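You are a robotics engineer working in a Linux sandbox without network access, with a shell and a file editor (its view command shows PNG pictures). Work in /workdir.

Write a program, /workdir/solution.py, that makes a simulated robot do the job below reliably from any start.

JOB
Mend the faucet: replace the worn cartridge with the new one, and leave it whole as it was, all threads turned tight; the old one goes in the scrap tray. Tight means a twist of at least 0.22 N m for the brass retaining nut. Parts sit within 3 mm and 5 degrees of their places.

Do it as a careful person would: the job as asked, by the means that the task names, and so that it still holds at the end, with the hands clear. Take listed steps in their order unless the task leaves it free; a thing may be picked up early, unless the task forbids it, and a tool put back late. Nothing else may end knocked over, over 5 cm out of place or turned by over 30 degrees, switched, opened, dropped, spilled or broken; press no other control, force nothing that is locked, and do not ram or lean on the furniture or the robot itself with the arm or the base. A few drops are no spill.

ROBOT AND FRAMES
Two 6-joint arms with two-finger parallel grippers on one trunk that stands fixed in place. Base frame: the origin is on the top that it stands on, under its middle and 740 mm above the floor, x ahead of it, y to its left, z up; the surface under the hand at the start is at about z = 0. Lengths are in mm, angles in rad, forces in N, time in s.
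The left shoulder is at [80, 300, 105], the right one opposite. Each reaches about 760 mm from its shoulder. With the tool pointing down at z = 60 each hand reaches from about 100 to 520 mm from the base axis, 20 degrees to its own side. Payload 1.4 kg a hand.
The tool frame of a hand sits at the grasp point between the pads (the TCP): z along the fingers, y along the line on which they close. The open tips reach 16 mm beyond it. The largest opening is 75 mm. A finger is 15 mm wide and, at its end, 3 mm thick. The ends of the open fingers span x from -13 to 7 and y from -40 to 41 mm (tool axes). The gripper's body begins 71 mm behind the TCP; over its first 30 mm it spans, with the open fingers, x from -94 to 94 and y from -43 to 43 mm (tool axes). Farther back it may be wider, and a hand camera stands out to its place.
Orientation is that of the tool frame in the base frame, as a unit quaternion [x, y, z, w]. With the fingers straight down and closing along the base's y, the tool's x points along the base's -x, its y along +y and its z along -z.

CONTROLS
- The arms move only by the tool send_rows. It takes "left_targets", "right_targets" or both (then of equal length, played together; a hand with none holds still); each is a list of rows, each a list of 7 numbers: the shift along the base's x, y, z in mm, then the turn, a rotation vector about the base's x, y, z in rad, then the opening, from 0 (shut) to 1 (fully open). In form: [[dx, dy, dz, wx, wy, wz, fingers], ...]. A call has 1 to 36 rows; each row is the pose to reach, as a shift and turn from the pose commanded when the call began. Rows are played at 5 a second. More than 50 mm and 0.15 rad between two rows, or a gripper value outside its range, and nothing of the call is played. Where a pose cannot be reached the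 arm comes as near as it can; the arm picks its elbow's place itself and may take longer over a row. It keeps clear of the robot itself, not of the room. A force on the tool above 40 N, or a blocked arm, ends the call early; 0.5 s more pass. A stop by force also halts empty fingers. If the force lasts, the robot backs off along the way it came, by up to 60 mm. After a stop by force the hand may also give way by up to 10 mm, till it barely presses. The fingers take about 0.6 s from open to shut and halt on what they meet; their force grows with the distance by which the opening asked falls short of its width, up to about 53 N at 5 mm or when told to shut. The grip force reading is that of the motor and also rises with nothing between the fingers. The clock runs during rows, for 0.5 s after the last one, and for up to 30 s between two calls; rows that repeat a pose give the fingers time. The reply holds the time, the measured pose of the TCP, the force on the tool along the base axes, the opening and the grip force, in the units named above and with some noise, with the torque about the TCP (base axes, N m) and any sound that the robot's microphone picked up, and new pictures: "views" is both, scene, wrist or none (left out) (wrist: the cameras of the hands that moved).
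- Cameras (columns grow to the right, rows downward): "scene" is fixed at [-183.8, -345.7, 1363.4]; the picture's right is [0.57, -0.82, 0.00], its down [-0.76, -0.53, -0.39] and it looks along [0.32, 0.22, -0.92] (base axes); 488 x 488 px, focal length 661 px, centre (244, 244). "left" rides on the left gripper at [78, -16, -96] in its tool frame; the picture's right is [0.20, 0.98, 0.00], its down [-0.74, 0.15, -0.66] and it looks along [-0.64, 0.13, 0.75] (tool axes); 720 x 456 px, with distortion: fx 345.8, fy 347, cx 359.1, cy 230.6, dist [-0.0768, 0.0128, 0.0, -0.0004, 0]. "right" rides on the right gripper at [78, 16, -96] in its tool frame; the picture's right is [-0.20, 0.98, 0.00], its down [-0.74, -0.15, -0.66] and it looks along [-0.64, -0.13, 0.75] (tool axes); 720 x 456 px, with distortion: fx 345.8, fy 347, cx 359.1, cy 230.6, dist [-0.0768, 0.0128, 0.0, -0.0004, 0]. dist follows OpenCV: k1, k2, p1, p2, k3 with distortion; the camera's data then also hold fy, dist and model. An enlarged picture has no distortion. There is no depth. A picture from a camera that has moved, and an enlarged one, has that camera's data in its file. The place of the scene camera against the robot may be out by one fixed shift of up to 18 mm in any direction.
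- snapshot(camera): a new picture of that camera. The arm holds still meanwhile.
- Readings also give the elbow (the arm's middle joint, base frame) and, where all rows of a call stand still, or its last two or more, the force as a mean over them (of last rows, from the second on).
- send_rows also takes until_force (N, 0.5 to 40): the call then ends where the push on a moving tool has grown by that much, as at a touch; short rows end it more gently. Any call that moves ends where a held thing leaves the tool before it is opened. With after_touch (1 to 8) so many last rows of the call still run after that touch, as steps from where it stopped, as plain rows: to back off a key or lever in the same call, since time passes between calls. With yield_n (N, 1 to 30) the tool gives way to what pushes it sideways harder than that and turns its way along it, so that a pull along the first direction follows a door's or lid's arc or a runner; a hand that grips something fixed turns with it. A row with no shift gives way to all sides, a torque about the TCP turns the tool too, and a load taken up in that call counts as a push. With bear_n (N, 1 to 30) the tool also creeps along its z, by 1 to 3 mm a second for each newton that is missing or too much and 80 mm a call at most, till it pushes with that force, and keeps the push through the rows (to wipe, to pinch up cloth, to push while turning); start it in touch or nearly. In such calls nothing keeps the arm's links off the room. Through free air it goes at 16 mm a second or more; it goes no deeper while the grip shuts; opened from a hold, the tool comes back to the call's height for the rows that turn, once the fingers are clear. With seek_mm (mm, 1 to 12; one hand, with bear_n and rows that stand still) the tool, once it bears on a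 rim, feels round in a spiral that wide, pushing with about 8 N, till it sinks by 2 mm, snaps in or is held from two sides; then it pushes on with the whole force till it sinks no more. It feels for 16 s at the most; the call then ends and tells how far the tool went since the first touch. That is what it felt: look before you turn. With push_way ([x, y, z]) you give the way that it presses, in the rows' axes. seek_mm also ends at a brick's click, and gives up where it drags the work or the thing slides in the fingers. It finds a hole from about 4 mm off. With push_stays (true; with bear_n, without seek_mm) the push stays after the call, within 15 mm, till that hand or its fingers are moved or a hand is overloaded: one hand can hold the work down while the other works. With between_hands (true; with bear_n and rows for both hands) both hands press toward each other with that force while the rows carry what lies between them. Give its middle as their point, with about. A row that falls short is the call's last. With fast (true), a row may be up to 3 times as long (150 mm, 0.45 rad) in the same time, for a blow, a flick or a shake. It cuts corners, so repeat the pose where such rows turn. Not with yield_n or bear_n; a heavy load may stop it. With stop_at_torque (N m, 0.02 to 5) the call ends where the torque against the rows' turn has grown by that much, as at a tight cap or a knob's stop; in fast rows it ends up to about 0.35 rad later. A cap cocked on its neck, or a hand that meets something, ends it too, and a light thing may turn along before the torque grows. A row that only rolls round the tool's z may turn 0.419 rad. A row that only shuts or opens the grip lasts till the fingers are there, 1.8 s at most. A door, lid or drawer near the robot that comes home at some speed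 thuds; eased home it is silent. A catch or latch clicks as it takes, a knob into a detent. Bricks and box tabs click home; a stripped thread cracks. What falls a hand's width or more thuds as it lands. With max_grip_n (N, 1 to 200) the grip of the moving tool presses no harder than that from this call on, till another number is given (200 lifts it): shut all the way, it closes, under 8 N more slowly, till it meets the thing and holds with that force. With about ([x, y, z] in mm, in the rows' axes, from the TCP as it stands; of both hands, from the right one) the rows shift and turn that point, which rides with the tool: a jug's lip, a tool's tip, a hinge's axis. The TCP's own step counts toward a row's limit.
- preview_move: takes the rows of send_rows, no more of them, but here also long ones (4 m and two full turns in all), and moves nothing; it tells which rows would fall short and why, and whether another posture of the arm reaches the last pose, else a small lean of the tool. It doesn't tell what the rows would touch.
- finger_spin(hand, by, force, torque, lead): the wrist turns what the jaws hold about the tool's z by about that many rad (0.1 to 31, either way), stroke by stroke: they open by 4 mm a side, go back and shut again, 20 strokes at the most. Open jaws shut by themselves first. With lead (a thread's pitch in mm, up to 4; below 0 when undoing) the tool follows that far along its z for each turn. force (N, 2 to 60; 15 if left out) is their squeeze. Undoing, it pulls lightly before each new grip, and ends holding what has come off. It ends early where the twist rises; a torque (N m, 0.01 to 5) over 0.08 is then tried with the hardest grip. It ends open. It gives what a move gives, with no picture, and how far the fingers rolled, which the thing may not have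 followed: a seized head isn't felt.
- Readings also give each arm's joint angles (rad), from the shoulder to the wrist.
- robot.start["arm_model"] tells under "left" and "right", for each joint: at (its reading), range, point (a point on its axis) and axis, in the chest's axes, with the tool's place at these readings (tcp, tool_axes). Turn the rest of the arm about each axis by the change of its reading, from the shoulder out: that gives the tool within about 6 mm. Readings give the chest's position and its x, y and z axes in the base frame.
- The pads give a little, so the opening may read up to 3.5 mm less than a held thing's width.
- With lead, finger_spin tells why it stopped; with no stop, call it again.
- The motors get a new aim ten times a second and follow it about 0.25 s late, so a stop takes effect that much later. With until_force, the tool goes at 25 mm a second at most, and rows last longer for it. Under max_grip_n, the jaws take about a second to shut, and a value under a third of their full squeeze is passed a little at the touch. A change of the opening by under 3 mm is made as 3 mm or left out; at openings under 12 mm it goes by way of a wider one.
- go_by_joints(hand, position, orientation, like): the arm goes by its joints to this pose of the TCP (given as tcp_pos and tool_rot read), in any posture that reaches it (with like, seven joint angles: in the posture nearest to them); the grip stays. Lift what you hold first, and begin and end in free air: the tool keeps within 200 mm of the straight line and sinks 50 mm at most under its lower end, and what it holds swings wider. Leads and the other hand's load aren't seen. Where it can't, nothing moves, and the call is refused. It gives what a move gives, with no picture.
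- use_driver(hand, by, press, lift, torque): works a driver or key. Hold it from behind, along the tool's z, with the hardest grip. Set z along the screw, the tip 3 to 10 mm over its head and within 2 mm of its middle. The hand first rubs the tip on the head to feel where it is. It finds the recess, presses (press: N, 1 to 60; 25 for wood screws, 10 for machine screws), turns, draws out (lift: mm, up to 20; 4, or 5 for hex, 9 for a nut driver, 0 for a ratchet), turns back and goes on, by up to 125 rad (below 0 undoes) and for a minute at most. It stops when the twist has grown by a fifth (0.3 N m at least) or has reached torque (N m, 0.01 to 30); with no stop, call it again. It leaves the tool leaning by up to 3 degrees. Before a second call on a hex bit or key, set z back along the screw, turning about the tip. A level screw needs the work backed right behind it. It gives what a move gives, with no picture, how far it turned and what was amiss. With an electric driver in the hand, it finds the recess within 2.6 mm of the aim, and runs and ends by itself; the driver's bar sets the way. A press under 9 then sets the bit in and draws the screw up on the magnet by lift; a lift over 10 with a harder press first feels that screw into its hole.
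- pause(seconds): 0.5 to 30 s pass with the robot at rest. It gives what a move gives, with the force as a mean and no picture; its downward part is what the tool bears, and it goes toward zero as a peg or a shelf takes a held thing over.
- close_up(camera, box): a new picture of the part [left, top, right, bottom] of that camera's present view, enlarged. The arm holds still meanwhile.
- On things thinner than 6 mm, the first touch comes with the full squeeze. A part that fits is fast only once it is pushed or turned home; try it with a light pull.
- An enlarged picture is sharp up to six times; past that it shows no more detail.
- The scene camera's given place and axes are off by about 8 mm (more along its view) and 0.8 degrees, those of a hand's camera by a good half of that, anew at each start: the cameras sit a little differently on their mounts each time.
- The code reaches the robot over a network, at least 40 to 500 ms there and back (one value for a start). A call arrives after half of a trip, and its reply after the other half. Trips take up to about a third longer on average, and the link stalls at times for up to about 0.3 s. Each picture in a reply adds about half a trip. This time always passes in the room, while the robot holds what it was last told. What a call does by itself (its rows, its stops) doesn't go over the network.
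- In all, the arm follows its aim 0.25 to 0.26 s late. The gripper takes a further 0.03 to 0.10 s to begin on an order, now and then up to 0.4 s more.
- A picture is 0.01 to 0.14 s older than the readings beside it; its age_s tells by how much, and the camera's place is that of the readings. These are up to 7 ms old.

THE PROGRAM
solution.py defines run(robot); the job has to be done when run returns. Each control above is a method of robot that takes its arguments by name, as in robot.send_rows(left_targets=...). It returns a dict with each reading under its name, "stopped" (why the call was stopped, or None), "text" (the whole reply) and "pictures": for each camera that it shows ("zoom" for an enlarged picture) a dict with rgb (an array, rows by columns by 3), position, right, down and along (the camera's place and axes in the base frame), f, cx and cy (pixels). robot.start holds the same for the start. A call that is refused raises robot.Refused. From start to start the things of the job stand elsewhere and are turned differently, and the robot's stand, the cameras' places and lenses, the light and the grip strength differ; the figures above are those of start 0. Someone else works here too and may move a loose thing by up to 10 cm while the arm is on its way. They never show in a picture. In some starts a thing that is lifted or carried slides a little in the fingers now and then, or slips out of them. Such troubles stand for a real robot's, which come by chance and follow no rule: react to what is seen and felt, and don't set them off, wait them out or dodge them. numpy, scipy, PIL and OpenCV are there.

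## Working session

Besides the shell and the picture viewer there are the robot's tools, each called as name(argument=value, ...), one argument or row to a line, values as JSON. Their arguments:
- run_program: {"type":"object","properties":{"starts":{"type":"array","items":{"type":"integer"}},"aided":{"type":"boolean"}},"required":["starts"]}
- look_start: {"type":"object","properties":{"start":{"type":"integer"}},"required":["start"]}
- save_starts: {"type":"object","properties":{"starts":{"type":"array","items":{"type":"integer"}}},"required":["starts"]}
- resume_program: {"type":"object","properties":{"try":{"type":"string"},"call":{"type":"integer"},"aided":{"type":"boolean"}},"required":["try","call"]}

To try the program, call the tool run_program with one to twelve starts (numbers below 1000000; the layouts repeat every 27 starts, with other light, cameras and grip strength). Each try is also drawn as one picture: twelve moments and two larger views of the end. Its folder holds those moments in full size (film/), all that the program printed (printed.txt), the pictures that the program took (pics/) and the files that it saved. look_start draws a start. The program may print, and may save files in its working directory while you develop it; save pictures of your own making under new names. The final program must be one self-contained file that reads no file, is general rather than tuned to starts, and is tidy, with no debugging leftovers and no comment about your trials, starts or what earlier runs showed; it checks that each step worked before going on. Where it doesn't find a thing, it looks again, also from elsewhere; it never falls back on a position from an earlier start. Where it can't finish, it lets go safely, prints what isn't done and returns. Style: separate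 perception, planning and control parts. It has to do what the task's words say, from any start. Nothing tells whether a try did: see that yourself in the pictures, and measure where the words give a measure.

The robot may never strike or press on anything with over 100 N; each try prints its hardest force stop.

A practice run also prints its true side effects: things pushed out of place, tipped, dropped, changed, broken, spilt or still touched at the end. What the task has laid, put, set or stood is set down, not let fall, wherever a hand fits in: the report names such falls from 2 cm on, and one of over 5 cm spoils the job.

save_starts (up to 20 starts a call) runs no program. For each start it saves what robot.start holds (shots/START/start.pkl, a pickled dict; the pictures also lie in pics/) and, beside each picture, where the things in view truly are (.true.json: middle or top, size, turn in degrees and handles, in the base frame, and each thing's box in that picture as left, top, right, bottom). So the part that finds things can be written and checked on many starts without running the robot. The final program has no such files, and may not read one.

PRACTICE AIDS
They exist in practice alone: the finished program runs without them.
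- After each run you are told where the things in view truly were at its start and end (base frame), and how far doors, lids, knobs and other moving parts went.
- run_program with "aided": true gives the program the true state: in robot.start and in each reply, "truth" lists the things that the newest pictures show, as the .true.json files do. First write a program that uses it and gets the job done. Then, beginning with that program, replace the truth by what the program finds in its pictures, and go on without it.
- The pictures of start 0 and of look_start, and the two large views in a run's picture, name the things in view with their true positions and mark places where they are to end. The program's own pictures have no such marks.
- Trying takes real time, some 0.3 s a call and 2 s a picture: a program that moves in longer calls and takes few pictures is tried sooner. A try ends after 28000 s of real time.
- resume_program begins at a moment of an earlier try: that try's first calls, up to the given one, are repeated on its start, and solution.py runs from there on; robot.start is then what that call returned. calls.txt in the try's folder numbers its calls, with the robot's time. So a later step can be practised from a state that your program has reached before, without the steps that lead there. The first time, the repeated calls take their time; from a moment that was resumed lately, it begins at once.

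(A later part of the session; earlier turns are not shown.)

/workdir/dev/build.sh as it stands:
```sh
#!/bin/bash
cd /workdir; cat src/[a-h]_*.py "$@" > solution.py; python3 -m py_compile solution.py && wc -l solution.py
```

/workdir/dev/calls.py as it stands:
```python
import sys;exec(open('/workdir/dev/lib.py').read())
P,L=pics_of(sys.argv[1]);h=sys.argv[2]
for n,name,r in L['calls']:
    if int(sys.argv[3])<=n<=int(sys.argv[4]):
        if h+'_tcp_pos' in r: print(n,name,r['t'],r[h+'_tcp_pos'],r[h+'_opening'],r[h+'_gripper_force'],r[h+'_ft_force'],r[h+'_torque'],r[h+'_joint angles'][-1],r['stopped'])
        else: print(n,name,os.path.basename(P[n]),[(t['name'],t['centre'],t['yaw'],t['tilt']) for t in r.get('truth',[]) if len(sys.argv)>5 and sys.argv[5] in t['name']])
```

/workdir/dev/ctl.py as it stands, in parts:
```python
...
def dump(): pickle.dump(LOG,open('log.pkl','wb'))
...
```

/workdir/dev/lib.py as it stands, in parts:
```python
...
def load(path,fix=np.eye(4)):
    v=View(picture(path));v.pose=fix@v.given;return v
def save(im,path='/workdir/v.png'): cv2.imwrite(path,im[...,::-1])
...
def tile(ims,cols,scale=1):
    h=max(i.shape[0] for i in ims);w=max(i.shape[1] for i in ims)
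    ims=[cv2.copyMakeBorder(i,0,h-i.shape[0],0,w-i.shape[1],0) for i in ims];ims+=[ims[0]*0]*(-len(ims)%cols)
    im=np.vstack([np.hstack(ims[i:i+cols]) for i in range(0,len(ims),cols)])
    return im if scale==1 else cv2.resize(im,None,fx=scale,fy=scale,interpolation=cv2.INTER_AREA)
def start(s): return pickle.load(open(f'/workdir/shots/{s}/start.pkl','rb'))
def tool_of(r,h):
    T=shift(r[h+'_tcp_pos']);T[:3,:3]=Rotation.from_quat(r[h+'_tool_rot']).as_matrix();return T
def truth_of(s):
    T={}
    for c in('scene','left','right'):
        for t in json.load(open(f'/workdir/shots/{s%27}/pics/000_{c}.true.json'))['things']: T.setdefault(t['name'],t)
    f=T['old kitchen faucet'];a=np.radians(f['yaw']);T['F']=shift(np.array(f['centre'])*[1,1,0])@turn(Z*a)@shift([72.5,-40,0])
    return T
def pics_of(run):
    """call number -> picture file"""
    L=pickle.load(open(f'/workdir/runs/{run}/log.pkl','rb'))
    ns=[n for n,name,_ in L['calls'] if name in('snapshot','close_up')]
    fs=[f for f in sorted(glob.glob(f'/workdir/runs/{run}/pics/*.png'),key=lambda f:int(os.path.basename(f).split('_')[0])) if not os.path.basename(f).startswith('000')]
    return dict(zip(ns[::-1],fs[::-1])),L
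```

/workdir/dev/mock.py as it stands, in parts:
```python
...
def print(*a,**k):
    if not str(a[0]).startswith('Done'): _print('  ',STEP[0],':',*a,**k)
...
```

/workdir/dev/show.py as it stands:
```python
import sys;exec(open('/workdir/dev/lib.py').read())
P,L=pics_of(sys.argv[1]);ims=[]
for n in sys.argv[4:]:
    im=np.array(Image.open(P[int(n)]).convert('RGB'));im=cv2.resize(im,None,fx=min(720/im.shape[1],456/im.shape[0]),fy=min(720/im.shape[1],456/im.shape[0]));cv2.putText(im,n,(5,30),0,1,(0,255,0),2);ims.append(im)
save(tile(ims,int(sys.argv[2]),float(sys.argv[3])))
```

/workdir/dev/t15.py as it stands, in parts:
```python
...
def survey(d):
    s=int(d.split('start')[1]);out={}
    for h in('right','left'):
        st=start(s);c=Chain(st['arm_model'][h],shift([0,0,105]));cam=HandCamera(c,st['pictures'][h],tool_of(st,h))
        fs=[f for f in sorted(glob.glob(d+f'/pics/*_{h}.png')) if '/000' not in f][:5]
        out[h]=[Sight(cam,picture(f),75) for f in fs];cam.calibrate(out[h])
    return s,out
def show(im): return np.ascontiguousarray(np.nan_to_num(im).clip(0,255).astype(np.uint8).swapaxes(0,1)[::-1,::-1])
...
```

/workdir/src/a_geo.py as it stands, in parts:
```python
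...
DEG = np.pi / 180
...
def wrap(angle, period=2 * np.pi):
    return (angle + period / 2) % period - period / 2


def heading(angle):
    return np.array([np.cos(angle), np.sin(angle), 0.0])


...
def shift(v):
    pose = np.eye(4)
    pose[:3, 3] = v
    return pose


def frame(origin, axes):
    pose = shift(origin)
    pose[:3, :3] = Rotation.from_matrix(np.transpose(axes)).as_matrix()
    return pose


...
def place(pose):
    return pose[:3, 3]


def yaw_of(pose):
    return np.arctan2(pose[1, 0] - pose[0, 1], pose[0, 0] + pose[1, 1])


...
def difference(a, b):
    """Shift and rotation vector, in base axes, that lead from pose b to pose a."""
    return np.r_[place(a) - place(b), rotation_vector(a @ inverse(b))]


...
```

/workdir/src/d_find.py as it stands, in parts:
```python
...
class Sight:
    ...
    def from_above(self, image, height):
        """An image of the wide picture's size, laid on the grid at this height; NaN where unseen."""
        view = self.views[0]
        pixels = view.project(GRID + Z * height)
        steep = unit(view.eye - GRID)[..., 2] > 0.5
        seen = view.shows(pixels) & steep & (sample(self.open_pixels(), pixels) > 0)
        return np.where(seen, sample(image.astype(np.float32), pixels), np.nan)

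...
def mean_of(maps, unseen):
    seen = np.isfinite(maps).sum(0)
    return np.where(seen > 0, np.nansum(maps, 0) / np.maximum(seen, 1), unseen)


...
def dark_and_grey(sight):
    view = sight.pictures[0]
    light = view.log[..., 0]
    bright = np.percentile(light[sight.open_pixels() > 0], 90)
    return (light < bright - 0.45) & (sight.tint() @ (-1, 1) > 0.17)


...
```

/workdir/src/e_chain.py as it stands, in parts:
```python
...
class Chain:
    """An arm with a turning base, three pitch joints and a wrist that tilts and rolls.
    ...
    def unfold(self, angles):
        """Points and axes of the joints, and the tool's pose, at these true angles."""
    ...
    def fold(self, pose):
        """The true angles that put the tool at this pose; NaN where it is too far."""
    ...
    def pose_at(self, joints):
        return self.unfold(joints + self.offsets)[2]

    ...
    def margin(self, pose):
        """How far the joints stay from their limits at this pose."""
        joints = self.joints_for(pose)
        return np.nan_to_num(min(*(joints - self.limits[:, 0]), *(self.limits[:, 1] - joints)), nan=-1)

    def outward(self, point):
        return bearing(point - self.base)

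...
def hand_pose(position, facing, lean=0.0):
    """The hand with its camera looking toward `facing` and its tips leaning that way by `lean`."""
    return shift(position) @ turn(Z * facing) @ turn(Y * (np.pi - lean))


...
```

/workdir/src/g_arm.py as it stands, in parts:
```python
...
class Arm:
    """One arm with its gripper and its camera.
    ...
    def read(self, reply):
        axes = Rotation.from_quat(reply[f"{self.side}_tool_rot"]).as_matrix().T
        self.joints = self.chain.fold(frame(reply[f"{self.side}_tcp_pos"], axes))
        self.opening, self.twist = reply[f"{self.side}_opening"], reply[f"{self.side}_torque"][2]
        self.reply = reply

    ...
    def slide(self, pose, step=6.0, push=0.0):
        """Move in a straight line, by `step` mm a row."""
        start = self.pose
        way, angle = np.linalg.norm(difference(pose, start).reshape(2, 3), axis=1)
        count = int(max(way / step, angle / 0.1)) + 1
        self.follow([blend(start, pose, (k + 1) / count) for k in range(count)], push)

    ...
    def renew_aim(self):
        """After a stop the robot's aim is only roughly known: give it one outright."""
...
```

run_program(
  starts=[0,4],
  aided=true,
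)

```text
start 0: the program ran to its end; ended at 186 s after 117 calls; force stops 0; side effects: none; picture: runs/027_start0/film.png
truly, at the start (base frame, mm): old kitchen faucet middle [222.0, -81.0, 64.0], turned -83.0 degrees; new cartridge middle [321.0, -406.0, 38.0], turned -43.0 degrees; chrome dome middle [191.0, -158.0, 129.0], turned -83.0 degrees; faucet lever middle [158.0, -162.0, 155.0], turned -83.0 degrees; faucet scrap top [295.0, 271.0, 4.0], turned -125.0 degrees; scrap tray middle [295.0, 271.0, 15.0], turned -125.0 degrees; spare part board middle [281.0, -294.0, 8.0], turned -99.0 degrees; leaflet middle [551.0, 87.0, 133.0], turned -89.0 degrees; work light cord middle [819.0, -386.0, 52.0]
truly, at the end (base frame, mm): old kitchen faucet middle [222.0, -81.0, 64.0], turned -83.0 degrees; new cartridge middle [321.0, -406.0, 38.0], turned -43.0 degrees; chrome dome middle [191.0, -158.0, 129.0], turned -83.0 degrees; faucet lever middle [158.0, -162.0, 155.0], turned -83.0 degrees; faucet scrap top [295.0, 271.0, 4.0], turned -125.0 degrees; spare part board middle [281.0, -294.0, 8.0], turned -99.0 degrees; scrap tray middle [295.0, 271.0, 15.0], turned -125.0 degrees; leaflet middle [551.0, 87.0, 133.0], turned -89.0 degrees; work light cord middle [819.0, -386.0, 52.0]

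start 4: the program ran to its end; ended at 214 s after 117 calls; force stops 0; side effects: none; picture: runs/027_start4/film.png
truly, at the start (base frame, mm): old kitchen faucet middle [219.0, -30.0, 64.0], turned -73.0 degrees; new cartridge middle [367.0, -324.0, 18.0], turned 73.0 degrees; chrome dome middle [202.0, -111.0, 129.0], turned -73.0 degrees; faucet lever middle [170.0, -121.0, 155.0], turned -73.0 degrees; faucet scrap top [288.0, 294.0, 4.0], turned -98.0 degrees; scrap tray middle [288.0, 294.0, 15.0], turned -98.0 degrees; spare part board middle [267.0, -270.0, 8.0], turned -101.0 degrees; leaflet middle [550.0, -20.0, 133.0], turned -91.0 degrees; work light cord middle [819.0, -436.0, 52.0]
truly, at the end (base frame, mm): old kitchen faucet middle [219.0, -30.0, 64.0], turned -73.0 degrees; new cartridge middle [367.0, -324.0, 18.0], turned 73.0 degrees; chrome dome middle [202.0, -111.0, 129.0], turned -73.0 degrees; faucet lever middle [170.0, -121.0, 155.0], turned -73.0 degrees; faucet scrap top [288.0, 294.0, 4.0], turned -98.0 degrees; spare part board middle [267.0, -270.0, 8.0], turned -101.0 degrees; leaflet middle [550.0, -20.0, 133.0], turned -91.0 degrees; scrap tray middle [288.0, 294.0, 15.0], turned -98.0 degrees; work light cord middle [819.0, -436.0, 52.0]
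```

```bash
cd /workdir; cat > dev/t21.py <<'E'
import sys;exec(open('/workdir/dev/lib.py').read())
np.set_printoptions(precision=1,suppress=True,linewidth=200)
for run in sys.argv[1:]:
    out,model=pickle.load(open(f'/workdir/runs/{run}/x2.pkl','rb'));ch=Chain(model['left'],shift(Z*105))
    print(run)
    for r in sorted({o[0][1] for o in out}):
        B=np.array([(o[3]-o[2])*1e3 for o in out if o[0]==('band',r)])
        if len(B):
            up,dn=B[0::2].mean(0),B[1::2].mean(0);s=np.array([1,-1,1,-1,1,1])
            print(r,'sag',(up+dn)/2,'fric',(dn-up)/2*s,'rep',np.abs(B[:2]-B[2:]).max(0))
        for m in dict.fromkeys(o[0][0] for o in out if o[0][0] not in('band',)):
            R=[o for o in out if o[0]==(m,r)]
            E=np.array([difference(ch.pose_at(o[3]),ch.pose_at(o[1]))[:3] for o in R]);J=np.array([(o[3]-o[1])*1e3 for o in R])
            print('   ',m.ljust(6),'xyz mean',E.mean(0),'sd',E.std(0),' joints mean',J.mean(0),'sd',J.std(0))
E
python3 dev/t21.py 027_start0 027_start4
```

```text
027_start0
200 sag [-1.   2.8 -0.1  0.9  1.   0.2] fric [ 5.3  9.9 10.  13.3  9.9  7.4] rep [1.6 5.5 5.2 4.  3.4 5.9]
    before xyz mean [-0.4 -0.1 -1.2] sd [2.  2.  1.2]  joints mean [-2.9  2.8  3.3 -1.  -1.2  6.9] sd [7.8 5.9 5.7 7.3 5.7 6.2]
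    A      xyz mean [-1.2 -0.  -1. ] sd [0.4 0.3 0.4]  joints mean [-3.2  0.2  4.7  0.1 -0.8 -1.5] sd [1.6 1.1 1.8 1.1 0.2 1.9]
    B      xyz mean [-1.1 -0.3 -1.2] sd [0.2 0.2 0.1]  joints mean [-1.5  0.9  5.   0.2  0.2  1.1] sd [1.  1.5 1.6 1.7 1.  1.1]
    C0     xyz mean [-0.7  0.9 -0.9] sd [0.8 0.8 0.5]  joints mean [-5.9  3.3  1.3 -0.2 -0.9 -2. ] sd [2.2 4.  5.  3.4 2.2 1.2]
    C1     xyz mean [ 0.5 -0.1  0.2] sd [0.1 0.6 0.4]  joints mean [ 1.4  1.  -1.9  0.3 -0.2 -0.8] sd [2.3 2.7 1.1 2.  1.2 1.3]
    C2     xyz mean [-0.4  0.1 -0.5] sd [0.7 0.6 0.7]  joints mean [-0.4  1.   1.4  0.   1.3  0.2] sd [1.5 1.8 2.8 2.8 0.4 0.7]
300 sag [-0.4  4.5 -3.4  1.5  1.2  3.3] fric [ 4.7 12.5  7.7 10.2  8.8  7.4] rep [1.4 6.8 2.9 7.2 3.5 1.3]
    before xyz mean [-1.7  0.  -1.9] sd [3.4 1.9 2. ]  joints mean [-1.3  0.1  8.8 -1.9  2.1 -2.6] sd [7.6 3.9 7.8 8.6 5.6 7. ]
    A      xyz mean [-0.7  0.  -1.7] sd [0.1 0.4 0.7]  joints mean [-1.9  2.3  4.7 -1.3 -0.6  1.5] sd [1.6 1.  3.2 2.4 0.2 1.5]
    B      xyz mean [-0.9 -0.2 -1.8] sd [0.1 0.4 0.8]  joints mean [-0.6  0.9  6.8 -2.4  0.7  0.5] sd [1.6 0.4 3.8 3.1 1.1 1.6]
    C0     xyz mean [-0.8  0.2 -0.8] sd [0.3 1.  1.1]  joints mean [-1.9  0.6  3.  -0.1 -0.5 -0.8] sd [2.  3.  4.2 1.7 1.4 2. ]
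    C1     xyz mean [-0.2 -0.3 -0.7] sd [0.3 1.3 0.6]  joints mean [ 0.6  1.6  1.3  0.5  0.2 -0.2] sd [3.8 1.  2.5 0.1 2.2 1.7]
    C2     xyz mean [-0.1 -0.3 -0.9] sd [0.4 0.4 0.4]  joints mean [ 0.7  2.1  1.6 -0.2 -0.5 -2. ] sd [0.7 0.6 2.4 2.1 0.8 1.2]
400 sag [ 0.6  3.9 -1.   0.6  1.4  1.8] fric [ 4.  16.9  4.8  9.2  9.3  7. ] rep [ 1.3  9.2 15.9 11.1  1.6  2.3]
    before xyz mean [ 0.6 -1.5 -0.9] sd [2.7 3.7 3.8]  joints mean [ 2.9  2.7 -0.5  0.7 -2.7  1.4] sd [ 8.8  4.2 11.2  8.4  3.9  8.5]
    A      xyz mean [-1.1 -0.7 -2.8] sd [0.9 0.3 1.2]  joints mean [ 0.   4.1  5.8 -0.3  0.4  2.6] sd [1.6 1.8 4.7 1.4 2.  0.9]
    B      xyz mean [-1.9 -1.  -3.1] sd [0.3 0.6 0.9]  joints mean [ 0.6  2.6 10.3 -1.   2.3  2.4] sd [0.8 1.9 5.2 3.5 0.8 0.5]
    C0     xyz mean [-0.9 -0.4 -1. ] sd [0.9 0.7 1.5]  joints mean [-1.   3.5 -0.5  4.3 -1.6  0.9] sd [1.8 1.1 7.2 2.7 0.6 2.7]
    C1     xyz mean [-0.1 -0.6 -0.8] sd [0.7 0.2 1.2]  joints mean [ 0.9  3.7 -2.1  3.2 -0.1  1.4] sd [1.6 3.6 7.2 4.  1.6 0.9]
    C2     xyz mean [-1.  -0.1 -2.6] sd [0.5 0.3 1.8]  joints mean [-1.2  1.7  8.4 -4.4 -0.6 -0.1] sd [ 0.9  2.8 10.3  7.3  1.4  1.4]
490 sag [-0.7  6.2 -6.1  3.8 -1.2 -0.1] fric [ 5.1 17.   0.3  8.4  9.7  9.5] rep [ 1.1 10.1  6.3  2.2  5.8  5.8]
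    before xyz mean [-0.8  0.9 -3.3] sd [2.2 4.5 4.2]  joints mean [-2.2  5.5  2.3  0.1  0.5 -0.6] sd [ 8.7  7.1 10.4  8.4  7.2  7.5]
    A      xyz mean [-0.8  0.1 -2.5] sd [0.4 0.5 3.4]  joints mean [-1.2  0.2  8.7 -3.6 -0.6 -0.1] sd [1.  4.1 6.4 3.8 1.1 1.4]
    B      xyz mean [-0.6 -0.4 -3. ] sd [0.5 0.8 1.2]  joints mean [-0.2  4.2  3.3  1.3 -0.6  0.9] sd [0.8 2.2 3.2 1.5 1.3 0.4]
    C0     xyz mean [-0.5  0.9 -1.8] sd [0.9 0.3 2.1]  joints mean [-2.1  7.7 -7.4  6.3  0.6  1.4] sd [0.3 8.  8.6 3.3 1.3 1. ]
    C1     xyz mean [ 1.   0.1 -0.5] sd [0.6 0.7 4. ]  joints mean [ 0.4  2.4 -1.5 -2.5 -1.4 -0.6] sd [1.  6.1 3.3 1.9 2.9 0.8]
    C2     xyz mean [-0.9 -0.1  0.7] sd [1.2 0.8 2.9]  joints mean [-1.4 -1.9  0.1  3.2 -1.4  0.8] sd [2.2 4.9 5.8 0.3 1.1 0.7]
027_start4
200 sag [-3.1 -1.2  3.3 -1.5  0.3 -3.6] fric [ 6.1  7.   8.  12.   9.4  7.6] rep [4.4 6.9 4.9 5.2 4.  4.4]
    before xyz mean [-0.6  0.3 -1.3] sd [2.  1.9 1. ]  joints mean [-5.7  3.2  3.4 -1.1 -2.5  4.6] sd [8.3 6.5 4.8 7.  5.9 6.2]
    A      xyz mean [-0.7  0.  -1. ] sd [0.4 0.1 0.3]  joints mean [-1.5  1.2  3.5 -0.5 -0.3 -3.6] sd [0.6 0.3 0.9 1.7 1.  3. ]
    B      xyz mean [-1.1  0.2 -0.8] sd [0.1 0.2 0.5]  joints mean [-3.4  2.7  2.   2.2 -0.3 -1.5] sd [1.3 0.6 1.7 1.7 1.8 1.6]
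    C0     xyz mean [-0.1  0.6  0.4] sd [0.3 0.8 0.6]  joints mean [-3.2 -2.  -0.3 -0.9 -0.8 -2.7] sd [3.6 4.9 1.1 2.4 1.5 1.2]
    C1     xyz mean [-0.2  0.2  0.4] sd [0.6 0.2 0.6]  joints mean [-2.8 -3.1  0.7 -0.7 -1.5 -0.4] sd [2.7 2.8 0.7 1.2 1.4 2. ]
    C2     xyz mean [ 0.2 -0.5 -0.1] sd [0.2 0.4 0.6]  joints mean [ 2.5  1.1 -0.4  0.7 -0.3 -0.4] sd [2.  2.9 0.8 0.6 0.2 2.3]
300 sag [-1.2  2.5  1.8 -1.5 -0.2 -0.6] fric [ 5.4 12.3  9.3 11.1  9.6  6.8] rep [ 2.6 10.5 10.9  8.6  2.4  4.5]
    before xyz mean [-1.1  0.1 -1.2] sd [3.4 2.  1.7]  joints mean [-0.6 -0.7  6.2 -2.   1.6 -4.6] sd [8.6 4.1 5.8 7.9 6.1 6.8]
    A      xyz mean [-0.4  0.1 -1.3] sd [0.9 0.8 0.7]  joints mean [-1.4 -1.7  7.2 -5.5 -0.   1.8] sd [2.4 1.7 5.4 2.4 1.4 0.7]
    B      xyz mean [-0.8 -0.2 -1.4] sd [0.2 0.2 0.5]  joints mean [-0.1  2.6  3.2  0.8  1.  -0.3] sd [0.2 1.9 0.9 1.9 0.4 0.9]
    C0     xyz mean [-1.3 -0.1 -1. ] sd [0.4 0.9 0.6]  joints mean [-1.7  0.3  4.7  0.6 -0.6 -1.9] sd [2.8 1.7 3.3 2.8 2.3 2.5]
    C1     xyz mean [-0.8  0.1 -1. ] sd [0.  0.9 0.1]  joints mean [-1.7  0.9  3.7 -0.4 -0.3 -1. ] sd [2.7 0.9 0.7 1.7 1.5 5.1]
    C2     xyz mean [-0.4  0.4 -0.2] sd [0.9 1.  0.6]  joints mean [-2.   2.8 -2.3  3.2 -1.1 -2.9] sd [2.2 1.2 3.3 3.2 2.4 0.6]
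400 sag [-1.5 -2.1  0.7  1.4  1.1 -3.8] fric [ 4.1 16.9 11.1 11.   9.9  6.5] rep [4.7 8.1 9.5 6.7 3.2 2.7]
    before xyz mean [ 0.7 -1.2 -0.3] sd [2.5 3.6 2.9]  joints mean [ 2.1  2.  -1.6  1.2 -3.5  0.6] sd [7.  3.8 9.8 6.2 4.6 8.5]
    A      xyz mean [-1.6 -0.2 -1. ] sd [0.1 0.2 0.5]  joints mean [-1.5 -0.4  5.5  1.   0.2  0.9] sd [0.7 1.5 3.4 3.1 1.  0.7]
    B      xyz mean [-0.5  0.4 -0.5] sd [1.  0.3 1.7]  joints mean [-1.5  2.3 -1.5  2.1 -0.6 -0.9] sd [0.9 2.7 7.2 3.3 1.  1.7]
    C0     xyz mean [-0.3  0.5 -1.6] sd [2.  0.9 0.7]  joints mean [-1.5  1.9  3.4 -3.2 -0.1 -0.1] sd [1.6 3.6 9.  1.5 1.2 1.9]
    C1     xyz mean [-1.2 -1.1 -2.1] sd [0.9 0.8 1. ]  joints mean [-0.1  1.5  7.3 -0.5 -2.7 -0.9] sd [2.3 1.9 4.8 2.  1.6 0.5]
    C2     xyz mean [-0.   0.5 -0. ] sd [1.5 0.6 1.4]  joints mean [-1.6  1.2 -1.9  0.8 -0.6  2.4] sd [1.6 2.5 2.9 3.5 1.2 0.8]
490 sag [-1.4 -2.   4.6 -1.1 -1.4  2. ] fric [ 5.  17.8 10.2 10.8  9.9  7.3] rep [ 1.7  7.6 18.4 11.2  2.1  3.7]
    before xyz mean [-1.2  0.5 -2. ] sd [1.7 3.6 2.1]  joints mean [-1.5  1.9  3.5  1.2  1.7 -0.8] sd [6.4 4.5 8.6 6.3 8.7 6. ]
    A      xyz mean [-0.4  0.2 -3.4] sd [0.6 0.8 1.3]  joints mean [-1.4  5.6  2.6  0.1 -1.9  0. ] sd [2.  2.7 1.3 3.4 1.4 1. ]
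    B      xyz mean [-0.5 -0.2 -1.1] sd [0.2 0.5 1.6]  joints mean [-0.2 -0.9  5.3 -1.4 -0.1  0.5] sd [0.9 1.  5.1 2.3 0.9 1.6]
    C0     xyz mean [-0.1 -0.1  0.5] sd [0.1 0.8 1.3]  joints mean [-0.1  4.3 -9.9  8.  -0.   1.3] sd [2.2 1.1 4.5 4.5 2.8 2. ]
    C1     xyz mean [-0.5  0.1 -1.7] sd [0.6 0.8 1. ]  joints mean [-0.8 -1.   8.  -3.9  0.1  1.8] sd [2.4 3.2 3.  2.  1.7 0.6]
    C2     xyz mean [-0.7  0.2 -1.1] sd [0.7 0.5 0.5]  joints mean [-0.4 -0.2  4.  -0.6  1.6 -1.5] sd [2.1 1.5 2.5 3.2 1.8 1.7]
```

```bash
cd /workdir; cat > dev/t22.py <<'E'
exec(open('/workdir/dev/lib.py').read())
np.set_printoptions(precision=1,suppress=True,linewidth=200)
for run,h in(('024_start4','left'),('024_start4','right'),('024_start1','left')):
    P,L=pics_of(run);S=pickle.load(open(sorted(glob.glob(f'/workdir/runs/{run}/state_*.pkl'))[0],'rb'))['start']
    ch=Chain(S['arm_model'][h],frame(S['chest position'],S['chest axes']));E=[];Q=[];F=[]
    for n,name,r in L['calls']:
        if h+'_tcp_pos' in r:
            q=np.delete(r[h+'_joint angles'],2);T=tool_of(r,h)
            if Q and np.abs(q-Q[-1]).max()<.003 and run=='024_start4' and 0: continue
            E.append(difference(T,ch.pose_at(q))*[1,1,1,1e3,1e3,1e3]);Q.append(q);F.append((ch.fold(T)-q)*1e3)
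    E,Q,F=map(np.array,(E,Q,F));same=np.abs(np.diff(Q,axis=0)).max(1)<.02
    print(run,h,len(E),'pose-FK mean',E.mean(0),'sd',E.std(0),'\n   noise',np.diff(E,axis=0)[same].std(0)/1.41,'fold-q sd',F.std(0),'noise',np.diff(F,axis=0)[same].std(0)/1.41)
    still=np.abs(np.diff(Q,axis=0)).max(1)<.0035;print('   q noise',np.diff(Q,axis=0)[still].std(0)/1.41*1e3,still.sum())
E
python3 dev/t22.py
```

```text
024_start4 left 149 pose-FK mean [-0.3  0.   0.1 -0.7  0.4 -0.3] sd [0.2 0.2 0.2 1.2 1.1 0.6] 
   noise [0.1 0.1 0.1 0.6 0.6 0.4] fold-q sd [1.1 1.  1.1 0.9 1.2 1.1] noise [0.3 0.6 0.6 0.5 0.5 0.5]
   q noise [0.3 0.2 0.4 0.2 0.3 0.1] 119
024_start4 right 149 pose-FK mean [-0.3  0.1  0.1 -0.1  0.1  0. ] sd [0.2 0.2 0.2 1.2 1.1 0.9] 
   noise [0.2 0.2 0.2 0.8 0.9 0.9] fold-q sd [1.2 1.1 1.1 1.1 1.  1.3] noise [0.6 0.7 0.7 0.7 0.8 0.8]
   q noise [0.6 0.5 0.5 0.6 0.6 0.5] 58
024_start1 left 117 pose-FK mean [ 0.1  0.1 -0.2 -0.   0.2  0.3] sd [0.2 0.2 0.2 1.2 1.2 1. ] 
   noise [0.2 0.2 0.2 1.1 1.  0.9] fold-q sd [0.9 1.  1.1 1.3 1.  1.1] noise [0.7 0.7 0.9 1.1 0.8 0.9]
   q noise [0.8 0.4 0.6 0.9 0.5 0.6] 27
```

```bash
cd /workdir; python3 dev/calls.py 024_start0 left 204 213 | cut -c1-140; grep -v "  fit " runs/024_start21/log.txt | awk '$1>=37' | cut -c1-220 | head -24;  grep -v travel runs/024_start26/log.txt | cut -c1-200 | head; rm -f v.png; python3 dev/show.py 024_start0 3 .7 202 211 176
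```

```text
204 send_rows 316.3 [210.0, 90.8, 76.1] 50.9 0.1 [-1.4, -0.2, 7.8] [-0.67, 0.2, -0.17] -0.747 None
205 snapshot 241_left.png []
206 close_up 242_zoom.png []
207 send_rows 319.9 [211.3, 90.1, 75.9] 51.1 0.4 [-1.1, 1.1, 5.3] [-0.48, 0.17, -0.17] -0.757 None
208 snapshot 244_left.png []
209 close_up 245_zoom.png []
210 send_rows 323.4 [211.3, 90.1, 75.4] 50.9 0.2 [-1.3, 1.0, 4.7] [-0.33, 0.08, -0.09] -0.761 None
211 snapshot 247_left.png []
212 close_up 248_zoom.png []
213 send_rows 326.9 [211.5, 90.2, 75.5] 51.1 0.1 [-0.6, 1.5, 6.8] [-0.71, 0.22, -0.23] -0.757 None
37 t=80   offsets [-1.5 0.8 0.2 2.3 -0.7 0.8] [256.9 18.1 0.0]
37 t=80 Done: survey the table.
37 t=80 Done: stand the new cartridge up.
38 t=86     travel right [271 -415 215] [-0.5 -0.3 -3.2 0.1 0.5 -0.1]
38 t=86   hover left lever lean 16
39 t=90     travel left [255 19 213] [-2.0 -0.1 -1.8 0.1 0.5 -0.1]
41 t=90     see lever True [256.2 17.8 162.8] tilt 0 T [225.0, 8.0, 155.0] yaw -73.0 tilt 0 z [144.0, 167.0]
41 t=90   take lever
44 t=94     see lever True [256.0 18.1 163.3] tilt 0 T [225.0, 8.0, 155.0] yaw -73.0 tilt 0 z [144.0, 167.0]
45 t=98     settle [-0.4 1.5 -1.3 0.2 0.1 0.0] sag [-0.7 -2.9 0.5 -1.2 0.3 -0.6]
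47 t=98     see lever True [256.4 18.1 163.0] tilt 0 T [225.0, 8.0, 155.0] yaw -73.0 tilt 0 z [144.0, 167.0]
48 t=103     settle [-0.4 0.2 -2.8 0.2 0.3 -0.1] sag [-0.9 -2.0 3.5 -4.2 -1.0 -2.0]
49 t=104     shut 34.6 34.8 54.8
50 t=106     slide z=183.9 push 0 [-0.7 -0.1 -22.2 2.4 2.5 0.2] f [-2 5 -15]
51 t=108     ! send_rows heard: pop
51 t=108     slide z=183.9 push 8 [2.8 -2.1 18.4 -3.3 -2.3 0.3] f [-0 0 -3]
51 t=108   set_down lever [100 108 0]
52 t=112     ! send_rows left hand out of reach, approached as far as the arm can: row 15 (row 15: the arm would meet the robot's body; short by 5.0 mm and 0.0 rad)
52 t=112     travel left [98 114 54] [-1.2 1.8 37.7 0.5 0.1 -0.2]
54 t=112     see lever True [97.7 112.7 95.0] tilt 13 T [79.0, 137.0, 81.0] yaw -150.0 tilt 13 z [58.0, 104.0]
55 t=116     ! send_rows left hand out of reach, approached as far as the arm can: row 8 (row 8: the arm would meet the robot's body; short by 5.0 mm and 0.0 rad)
55 t=116     slide z=24.3 push 0 [-1.9 2.9 66.5 -1.3 1.2 -0.4] f [-1 0 1]
57 t=119     ! send_rows heard: thud
58 t=121     ! send_rows left hand out of reach, approached as far as the arm can: row 6 (row 6: joint 4 at its end (1 is at the shoulder); short by 8.0 mm and 0.0 rad)
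1 t=2     slide z=170.0 push 0 [-0.2 -1.4 -1.6 0.1 0.7 0.2] f [3 -0 1]
13 t=18     slide z=170.0 push 0 [-1.8 -0.3 -1.8 -0.1 0.7 0.1] f [4 -1 3]
24 t=33 Trouble: the faucet is not to be seen.
25 t=38     slide z=170.0 push 0 [-0.8 0.4 -1.7 -0.1 0.3 0.2] f [-2 0 -2]
37 t=55     slide z=170.0 push 0 [0.4 -1.5 -1.0 -0.1 -0.3 0.2] f [-2 1 -2]
48 t=69 Trouble: the faucet is not to be seen.
49 t=74     slide z=170.0 push 0 [-0.1 0.1 -0.9 0.0 0.0 -0.0] f [-3 -0 -2]
61 t=90     slide z=170.0 push 0 [0.6 0.5 -1.4 -0.1 0.0 0.1] f [-4 -0 -2]
72 t=105 Trouble: the faucet is not to be seen.
72 t=105 Stopped: the faucet is not to be seen. Not done: survey the table, stand the new cartridge up, take the lever off, take the dome off, unscrew the nut, put the worn cartridge in the tray, put 
```

View /workdir/v.png

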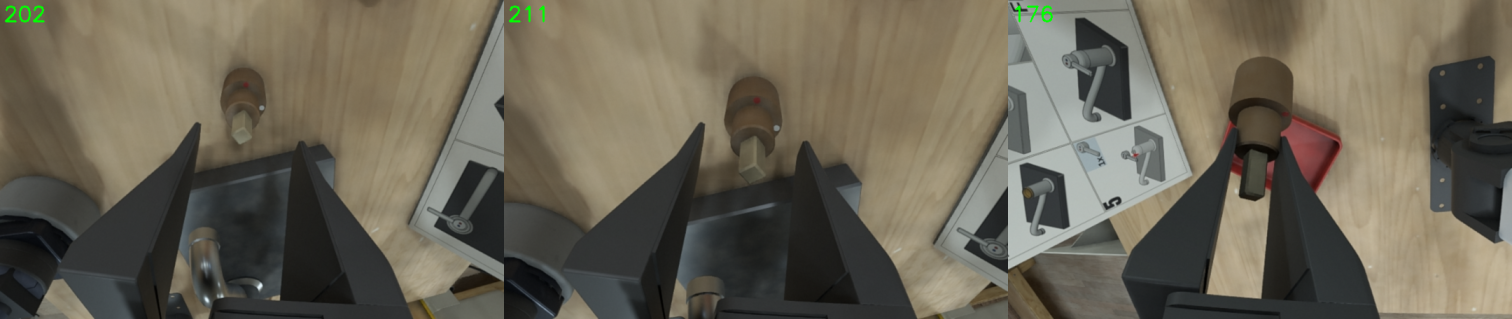

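```bash
cd /workdir; cat dev/t15.py | head -30; cat > dev/t23.py <<'E'
exec(open('/workdir/dev/lib.py').read())
P,L=pics_of('024_start26')
for f in L['fits'][:12]:
    print(f['solids'],f['views'][0][0],'%.2f'%f['out'][1],place(f['out'][0]),yaw_of(f['out'][0])/DEG,'guess',place(f['guesses'][0]),yaw_of(f['guesses'][len(f['guesses'])//2])/DEG)
print(place(truth_of(26)['F']),yaw_of(truth_of(26)['F'])/DEG)
E
python3 dev/t23.py; rm -f v.png; python3 dev/show.py 024_start26 3 .6 7 9 11 19 21 23
```

```text
exec(open('/workdir/dev/lib.py').read())
def survey(d):
    s=int(d.split('start')[1]);out={}
    for h in('right','left'):
        st=start(s);c=Chain(st['arm_model'][h],shift([0,0,105]));cam=HandCamera(c,st['pictures'][h],tool_of(st,h))
        fs=[f for f in sorted(glob.glob(d+f'/pics/*_{h}.png')) if '/000' not in f][:5]
        out[h]=[Sight(cam,picture(f),75) for f in fs];cam.calibrate(out[h])
    return s,out
def show(im): return np.ascontiguousarray(np.nan_to_num(im).clip(0,255).astype(np.uint8).swapaxes(0,1)[::-1,::-1])
import warnings;warnings.simplefilter('ignore')
if __name__=='__main__':
  ims=[]
  for d in sorted(glob.glob('runs/023_*')):
    s,S=survey(d)
    M=np.array([np.dstack([g.from_above(g.pictures[0].rgb[...,k],0) for k in range(3)]) for g in S['right']+S['left']])
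    im=cv2.resize(show(np.nanmedian(M,0)),None,fx=1.5,fy=1.5);cv2.putText(im,str(s),(5,20),0,.7,(255,255,0));ims.append(im)
  save(tile(ims,3))
FAUCET+DOME+LEVER 9 0.26 [ 370.48 -123.65  -17.53] 4.323458484770626 guess [406. -80.   0.] 0.0
FAUCET+DOME+LEVER 11 0.32 [ 443.14 -118.23  -22.78] 3.8311519441661575 guess [406. -80.   0.] 0.0
FAUCET+DOME+LEVER 11 0.26 [312.76  13.46 -11.57] 171.82492823968633 guess [266.   0.   0.] 180.0
FAUCET+DOME+LEVER 23 0.24 [ 428.02 -125.03  -18.87] -3.441704924792576 guess [406. -80.   0.] 0.0
FAUCET+DOME+LEVER 23 0.28 [295.69 -29.07  16.5 ] -174.36679376865175 guess [266.   0.   0.] 180.0
FAUCET+DOME+LEVER 33 0.28 [ 368.48 -124.35  -18.38] 7.491577817381067 guess [406. -80.   0.] 0.0
FAUCET+DOME+LEVER 35 0.30 [ 441.23 -116.81  -20.01] 3.063329401397793 guess [406. -80.   0.] 0.0
FAUCET+DOME+LEVER 35 0.30 [295.15  10.12 -18.25] -175.51386119542235 guess [266.   0.   0.] 180.0
FAUCET+DOME+LEVER 47 0.23 [372.1  -93.18  16.7 ] 9.438433794582446 guess [406. -80.   0.] 0.0
FAUCET+DOME+LEVER 47 0.30 [289.59 -21.09  21.78] -172.62946846624286 guess [266.   0.   0.] 180.0
FAUCET+DOME+LEVER 57 0.26 [ 368.14 -124.2   -18.78] 3.666464508819553 guess [406. -80.   0.] 0.0
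FAUCET+DOME+LEVER 59 0.35 [446.41 -96.42   0.23] 8.953514473806239 guess [406. -80.   0.] 0.0
[ 305.13 -141.83    0.  ] -83.0
```

View /workdir/v.png

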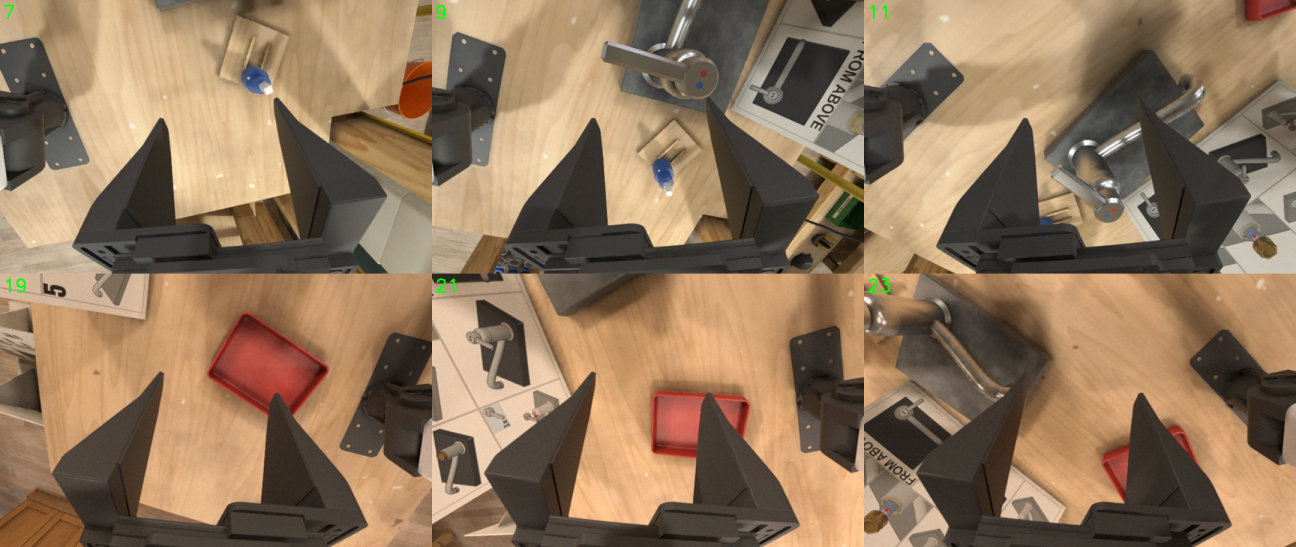

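```bash
cd /workdir; cat > dev/t24.py <<'E'
__name__='x';exec(open('/workdir/dev/t15.py').read())
ims=[]
for d in ['runs/024_start26','runs/023_start26','runs/024_start21','runs/024_start9']:
    s,S=survey(d);sights=S['right']+S['left']
    M=np.array([np.dstack([g.from_above(g.pictures[0].rgb[...,k],30) for k in range(3)]) for g in sights])
    ev=mean_of([2*g.from_above(dark_and_grey(g),30)-1 for g in sights],-.3)
    ims+=[cv2.resize(show(np.nanmedian(M,0)),None,fx=2,fy=2),cv2.resize(show(np.dstack([127+127*ev]*3)),None,fx=2,fy=2)]
save(tile(ims,2))
E
rm -f v.png; python3 dev/t24.py
```

```text
(no output)
```

View /workdir/v.png

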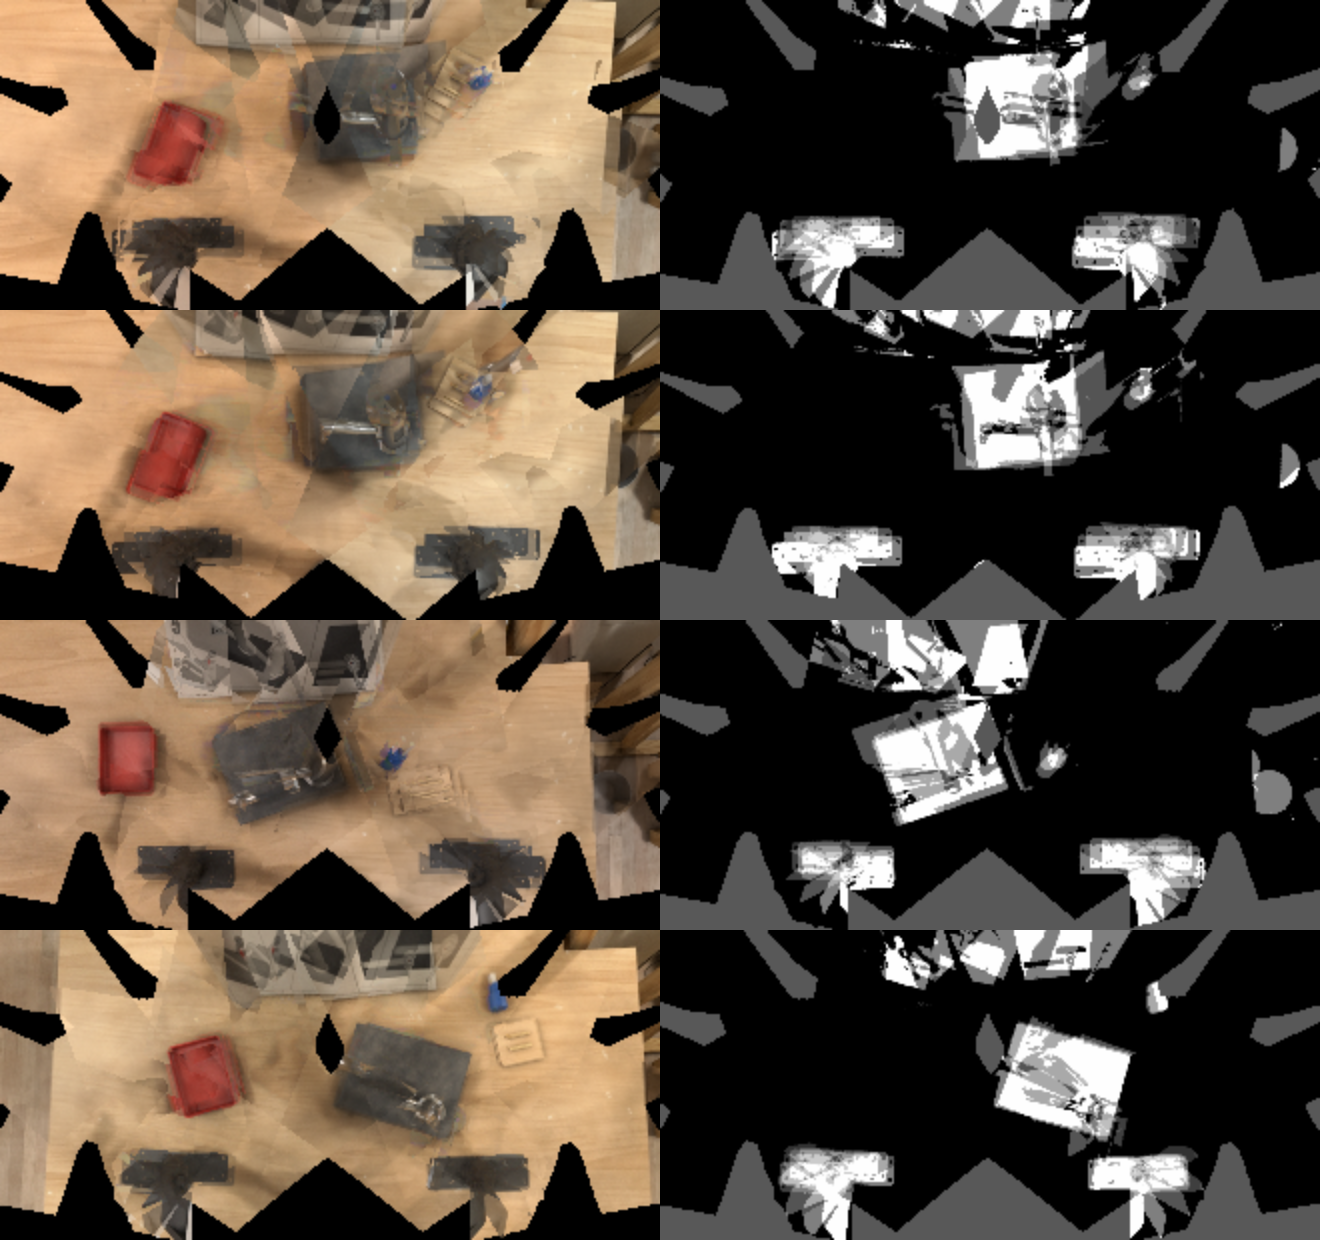

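```bash
cd /workdir; python3 dev/calls.py 024_start4 left 224 229 | cut -c1-140; cat > dev/x3.py <<'E'


import pickle, re
def run(robot):
    out = []
    arm = Arm(robot, "left")
    arm.slide(hand_pose(arm.chain.base + (250, 0, 165), 0), step=40); arm.renew_aim()
    origin = arm.chain.unfold(arm.aim)[2]
    def column(point, facing, lean):
        zs = np.arange(170, 9, -10); zs = [z for z in zs if arm.chain.margin(hand_pose(point + Z * z, facing, lean)) > 0.02]
        if not zs: return
        poses = [hand_pose(point + Z * z, facing, lean) for z in zs]
        r = robot.preview_move(left_targets=[[*difference(p, origin).tolist(), 1.0] for p in poses])
        out.append((point, facing, lean, zs, r["text"]))
    for r in (130, 150, 170, 190, 210):
        for rel in (-100, -60, -30, 0, 30, 60, 100):
            for lean in (0, 15, 30):
                column(arm.chain.base + r * heading(-0.3), -0.3 + rel * DEG, lean * DEG)
    for p in ((100, 100), (130, 70), (160, 40), (130, 0), (170, 0), (140, -60), (80, 130)):
        for rel in (-100, -50, 0, 50, 100):
            column(np.array([*p, 0.0]), arm.chain.outward(np.array([*p, 0.0])) + rel * DEG, 0)
    pickle.dump((out, robot.start["arm_model"]), open("x3.pkl", "wb"))
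E
dev/build.sh dev/x3.py
```

```text
224 close_up 261_zoom.png []
225 send_rows 409.6 [202.1, -109.6, 141.6] 51.0 0.1 [1.3, -0.3, 0.5] [0.04, 0.06, -0.07] -0.049 None
226 send_rows 410.9 [202.4, -107.9, 147.5] 22.3 60.2 [1.5, -2.8, 3.9] [0.09, -0.03, -0.01] -0.051 None
227 send_rows 414.0 [201.8, -105.3, 203.5] 8.8 60.5 [-2.1, 5.7, -4.7] [-0.05, -0.03, 0.04] -0.052 None
228 send_rows 415.0 [202.0, -105.0, 203.3] 8.8 59.7 [0.6, -1.2, 0.6] [0.01, 0.03, -0.01] -0.052 None
229 send_rows 416.5 [202.2, -104.6, 199.4] 74.7 0.0 [0.1, -0.3, -1.4] [0.0, 0.04, 0.0] -0.052 None
1662 solution.py
```

run_program(
  starts=[0],
  aided=true,
)

```text
start 0: the program ran to its end; ended at 21 s after 136 calls; force stops 0; side effects: none; picture: runs/028_start0/film.png
truly, at the start (base frame, mm): old kitchen faucet middle [222.0, -81.0, 64.0], turned -83.0 degrees; new cartridge middle [321.0, -406.0, 38.0], turned -43.0 degrees; chrome dome middle [191.0, -158.0, 129.0], turned -83.0 degrees; faucet lever middle [158.0, -162.0, 155.0], turned -83.0 degrees; faucet scrap top [295.0, 271.0, 4.0], turned -125.0 degrees; scrap tray middle [295.0, 271.0, 15.0], turned -125.0 degrees; spare part board middle [281.0, -294.0, 8.0], turned -99.0 degrees; leaflet middle [551.0, 87.0, 133.0], turned -89.0 degrees; work light cord middle [819.0, -386.0, 52.0]
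truly, at the end (base frame, mm): old kitchen faucet middle [222.0, -81.0, 64.0], turned -83.0 degrees; new cartridge middle [321.0, -406.0, 38.0], turned -43.0 degrees; chrome dome middle [191.0, -158.0, 129.0], turned -83.0 degrees; faucet lever middle [158.0, -162.0, 155.0], turned -83.0 degrees; faucet scrap top [295.0, 271.0, 4.0], turned -125.0 degrees; scrap tray middle [295.0, 271.0, 15.0], turned -125.0 degrees; spare part board middle [281.0, -294.0, 8.0], turned -99.0 degrees; leaflet middle [551.0, 87.0, 133.0], turned -89.0 degrees; work light cord middle [819.0, -386.0, 52.0]
```

```bash
cd /workdir; cat > dev/t25.py <<'E'
import re;exec(open('/workdir/dev/lib.py').read())
out,model=pickle.load(open('/workdir/runs/028_start0/x3.pkl','rb'));ch=Chain(model['left'],shift(Z*105));print(ch.base)
seen=set()
for p,f,lean,zs,t in out:
    key=re.sub(r'[-\d.]+','#',t)[:90]
    if key not in seen and len(seen)<3: seen.add(key);print(t[:420])
rows={}
for p,f,lean,zs,t in out:
    m=re.findall(r'row (\d+)[^;|]*?(body|joint|itself)',t)
    rows.setdefault((tuple(p[:2].round()),round(np.linalg.norm(p-ch.base)),round(lean/DEG)),[]).append(f"{wrap(f-ch.outward(p))/DEG:.0f}:"+(f"{zs[int(m[0][0])-1]}{m[0][1][0]}" if m else 'ok'))
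for k,v in rows.items(): print([float(x) for x in k[0]],k[1:],' '.join(v))
E
python3 dev/t25.py
```

```text
[ 60. 300.   0.]
left hand would fall short: row 9, 10, 11, 12, 13 (row 9: the arm would meet the robot's body; short by 9.0 mm and 0.0 rad; no clear posture reaches the last pose from here; it does with the tool turned by [0.122, 0.227, 0.0] rad about the base axes)
every row is in reach
left hand would fall short: row 11, 12, 13, 14, 15, 16 (row 11: the arm would meet the robot's body; short by 5.0 mm and 0.0 rad; another posture of the arm reaches the last pose)
[184.0, 262.0] (130, 0) -100:50b -60:ok -30:60b 0:70b 30:ok 60:ok 100:60b
[184.0, 262.0] (130, 15) -100:50b -60:60b -30:90b 0:100b 30:ok 60:50b 100:50b
[184.0, 262.0] (130, 30) -60:80b -30:110b 0:130b 30:10b 60:70b
[203.0, 256.0] (150, 0) -100:ok -60:ok -30:40b 0:50b 30:ok 60:ok 100:ok
[203.0, 256.0] (150, 15) -100:ok -60:ok -30:70b 0:90b 30:ok 60:ok 100:ok
[203.0, 256.0] (150, 30) -60:ok -30:90b 0:120b 30:10b 60:ok
[222.0, 250.0] (170, 0) -100:ok -60:ok -30:ok 0:ok 30:ok 60:ok 100:ok
[222.0, 250.0] (170, 15) -100:ok -60:ok -30:30b 0:70b 30:ok 60:ok 100:ok
[222.0, 250.0] (170, 30) -60:ok -30:70b 0:110b 30:10b 60:ok
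[241.0, 244.0] (190, 0) -100:ok -60:ok -30:ok 0:ok 30:ok 60:ok 100:ok
[241.0, 244.0] (190, 15) -100:ok -60:ok -30:ok 0:30b 30:ok 60:ok 100:ok
[241.0, 244.0] (190, 30) -100:ok -60:ok -30:ok 0:90b 30:ok 60:ok 100:ok
[261.0, 238.0] (210, 0) -100:ok -60:ok -30:ok 0:ok 30:ok 60:ok 100:ok
[261.0, 238.0] (210, 15) -100:ok -60:ok -30:ok 0:ok 30:ok 60:ok 100:ok
[261.0, 238.0] (210, 30) -100:ok -60:ok -30:ok 0:60b 30:ok 60:ok 100:ok
[100.0, 100.0] (204, 0) -100:ok -50:ok 0:ok 50:ok 100:ok
[130.0, 70.0] (240, 0) -100:ok -50:ok 0:ok 50:ok 100:ok
[160.0, 40.0] (279, 0) -100:ok -50:ok 0:ok 50:ok 100:ok
[130.0, 0.0] (308, 0) -100:ok -50:ok 0:ok 50:ok 100:ok
[170.0, 0.0] (320, 0) -100:ok -50:ok 0:ok 50:ok 100:ok
[140.0, -60.0] (369, 0) -100:ok -50:ok 0:ok 50:ok 100:ok
[80.0, 130.0] (171, 0) -100:150j -50:ok 0:ok 50:ok 100:10b
```

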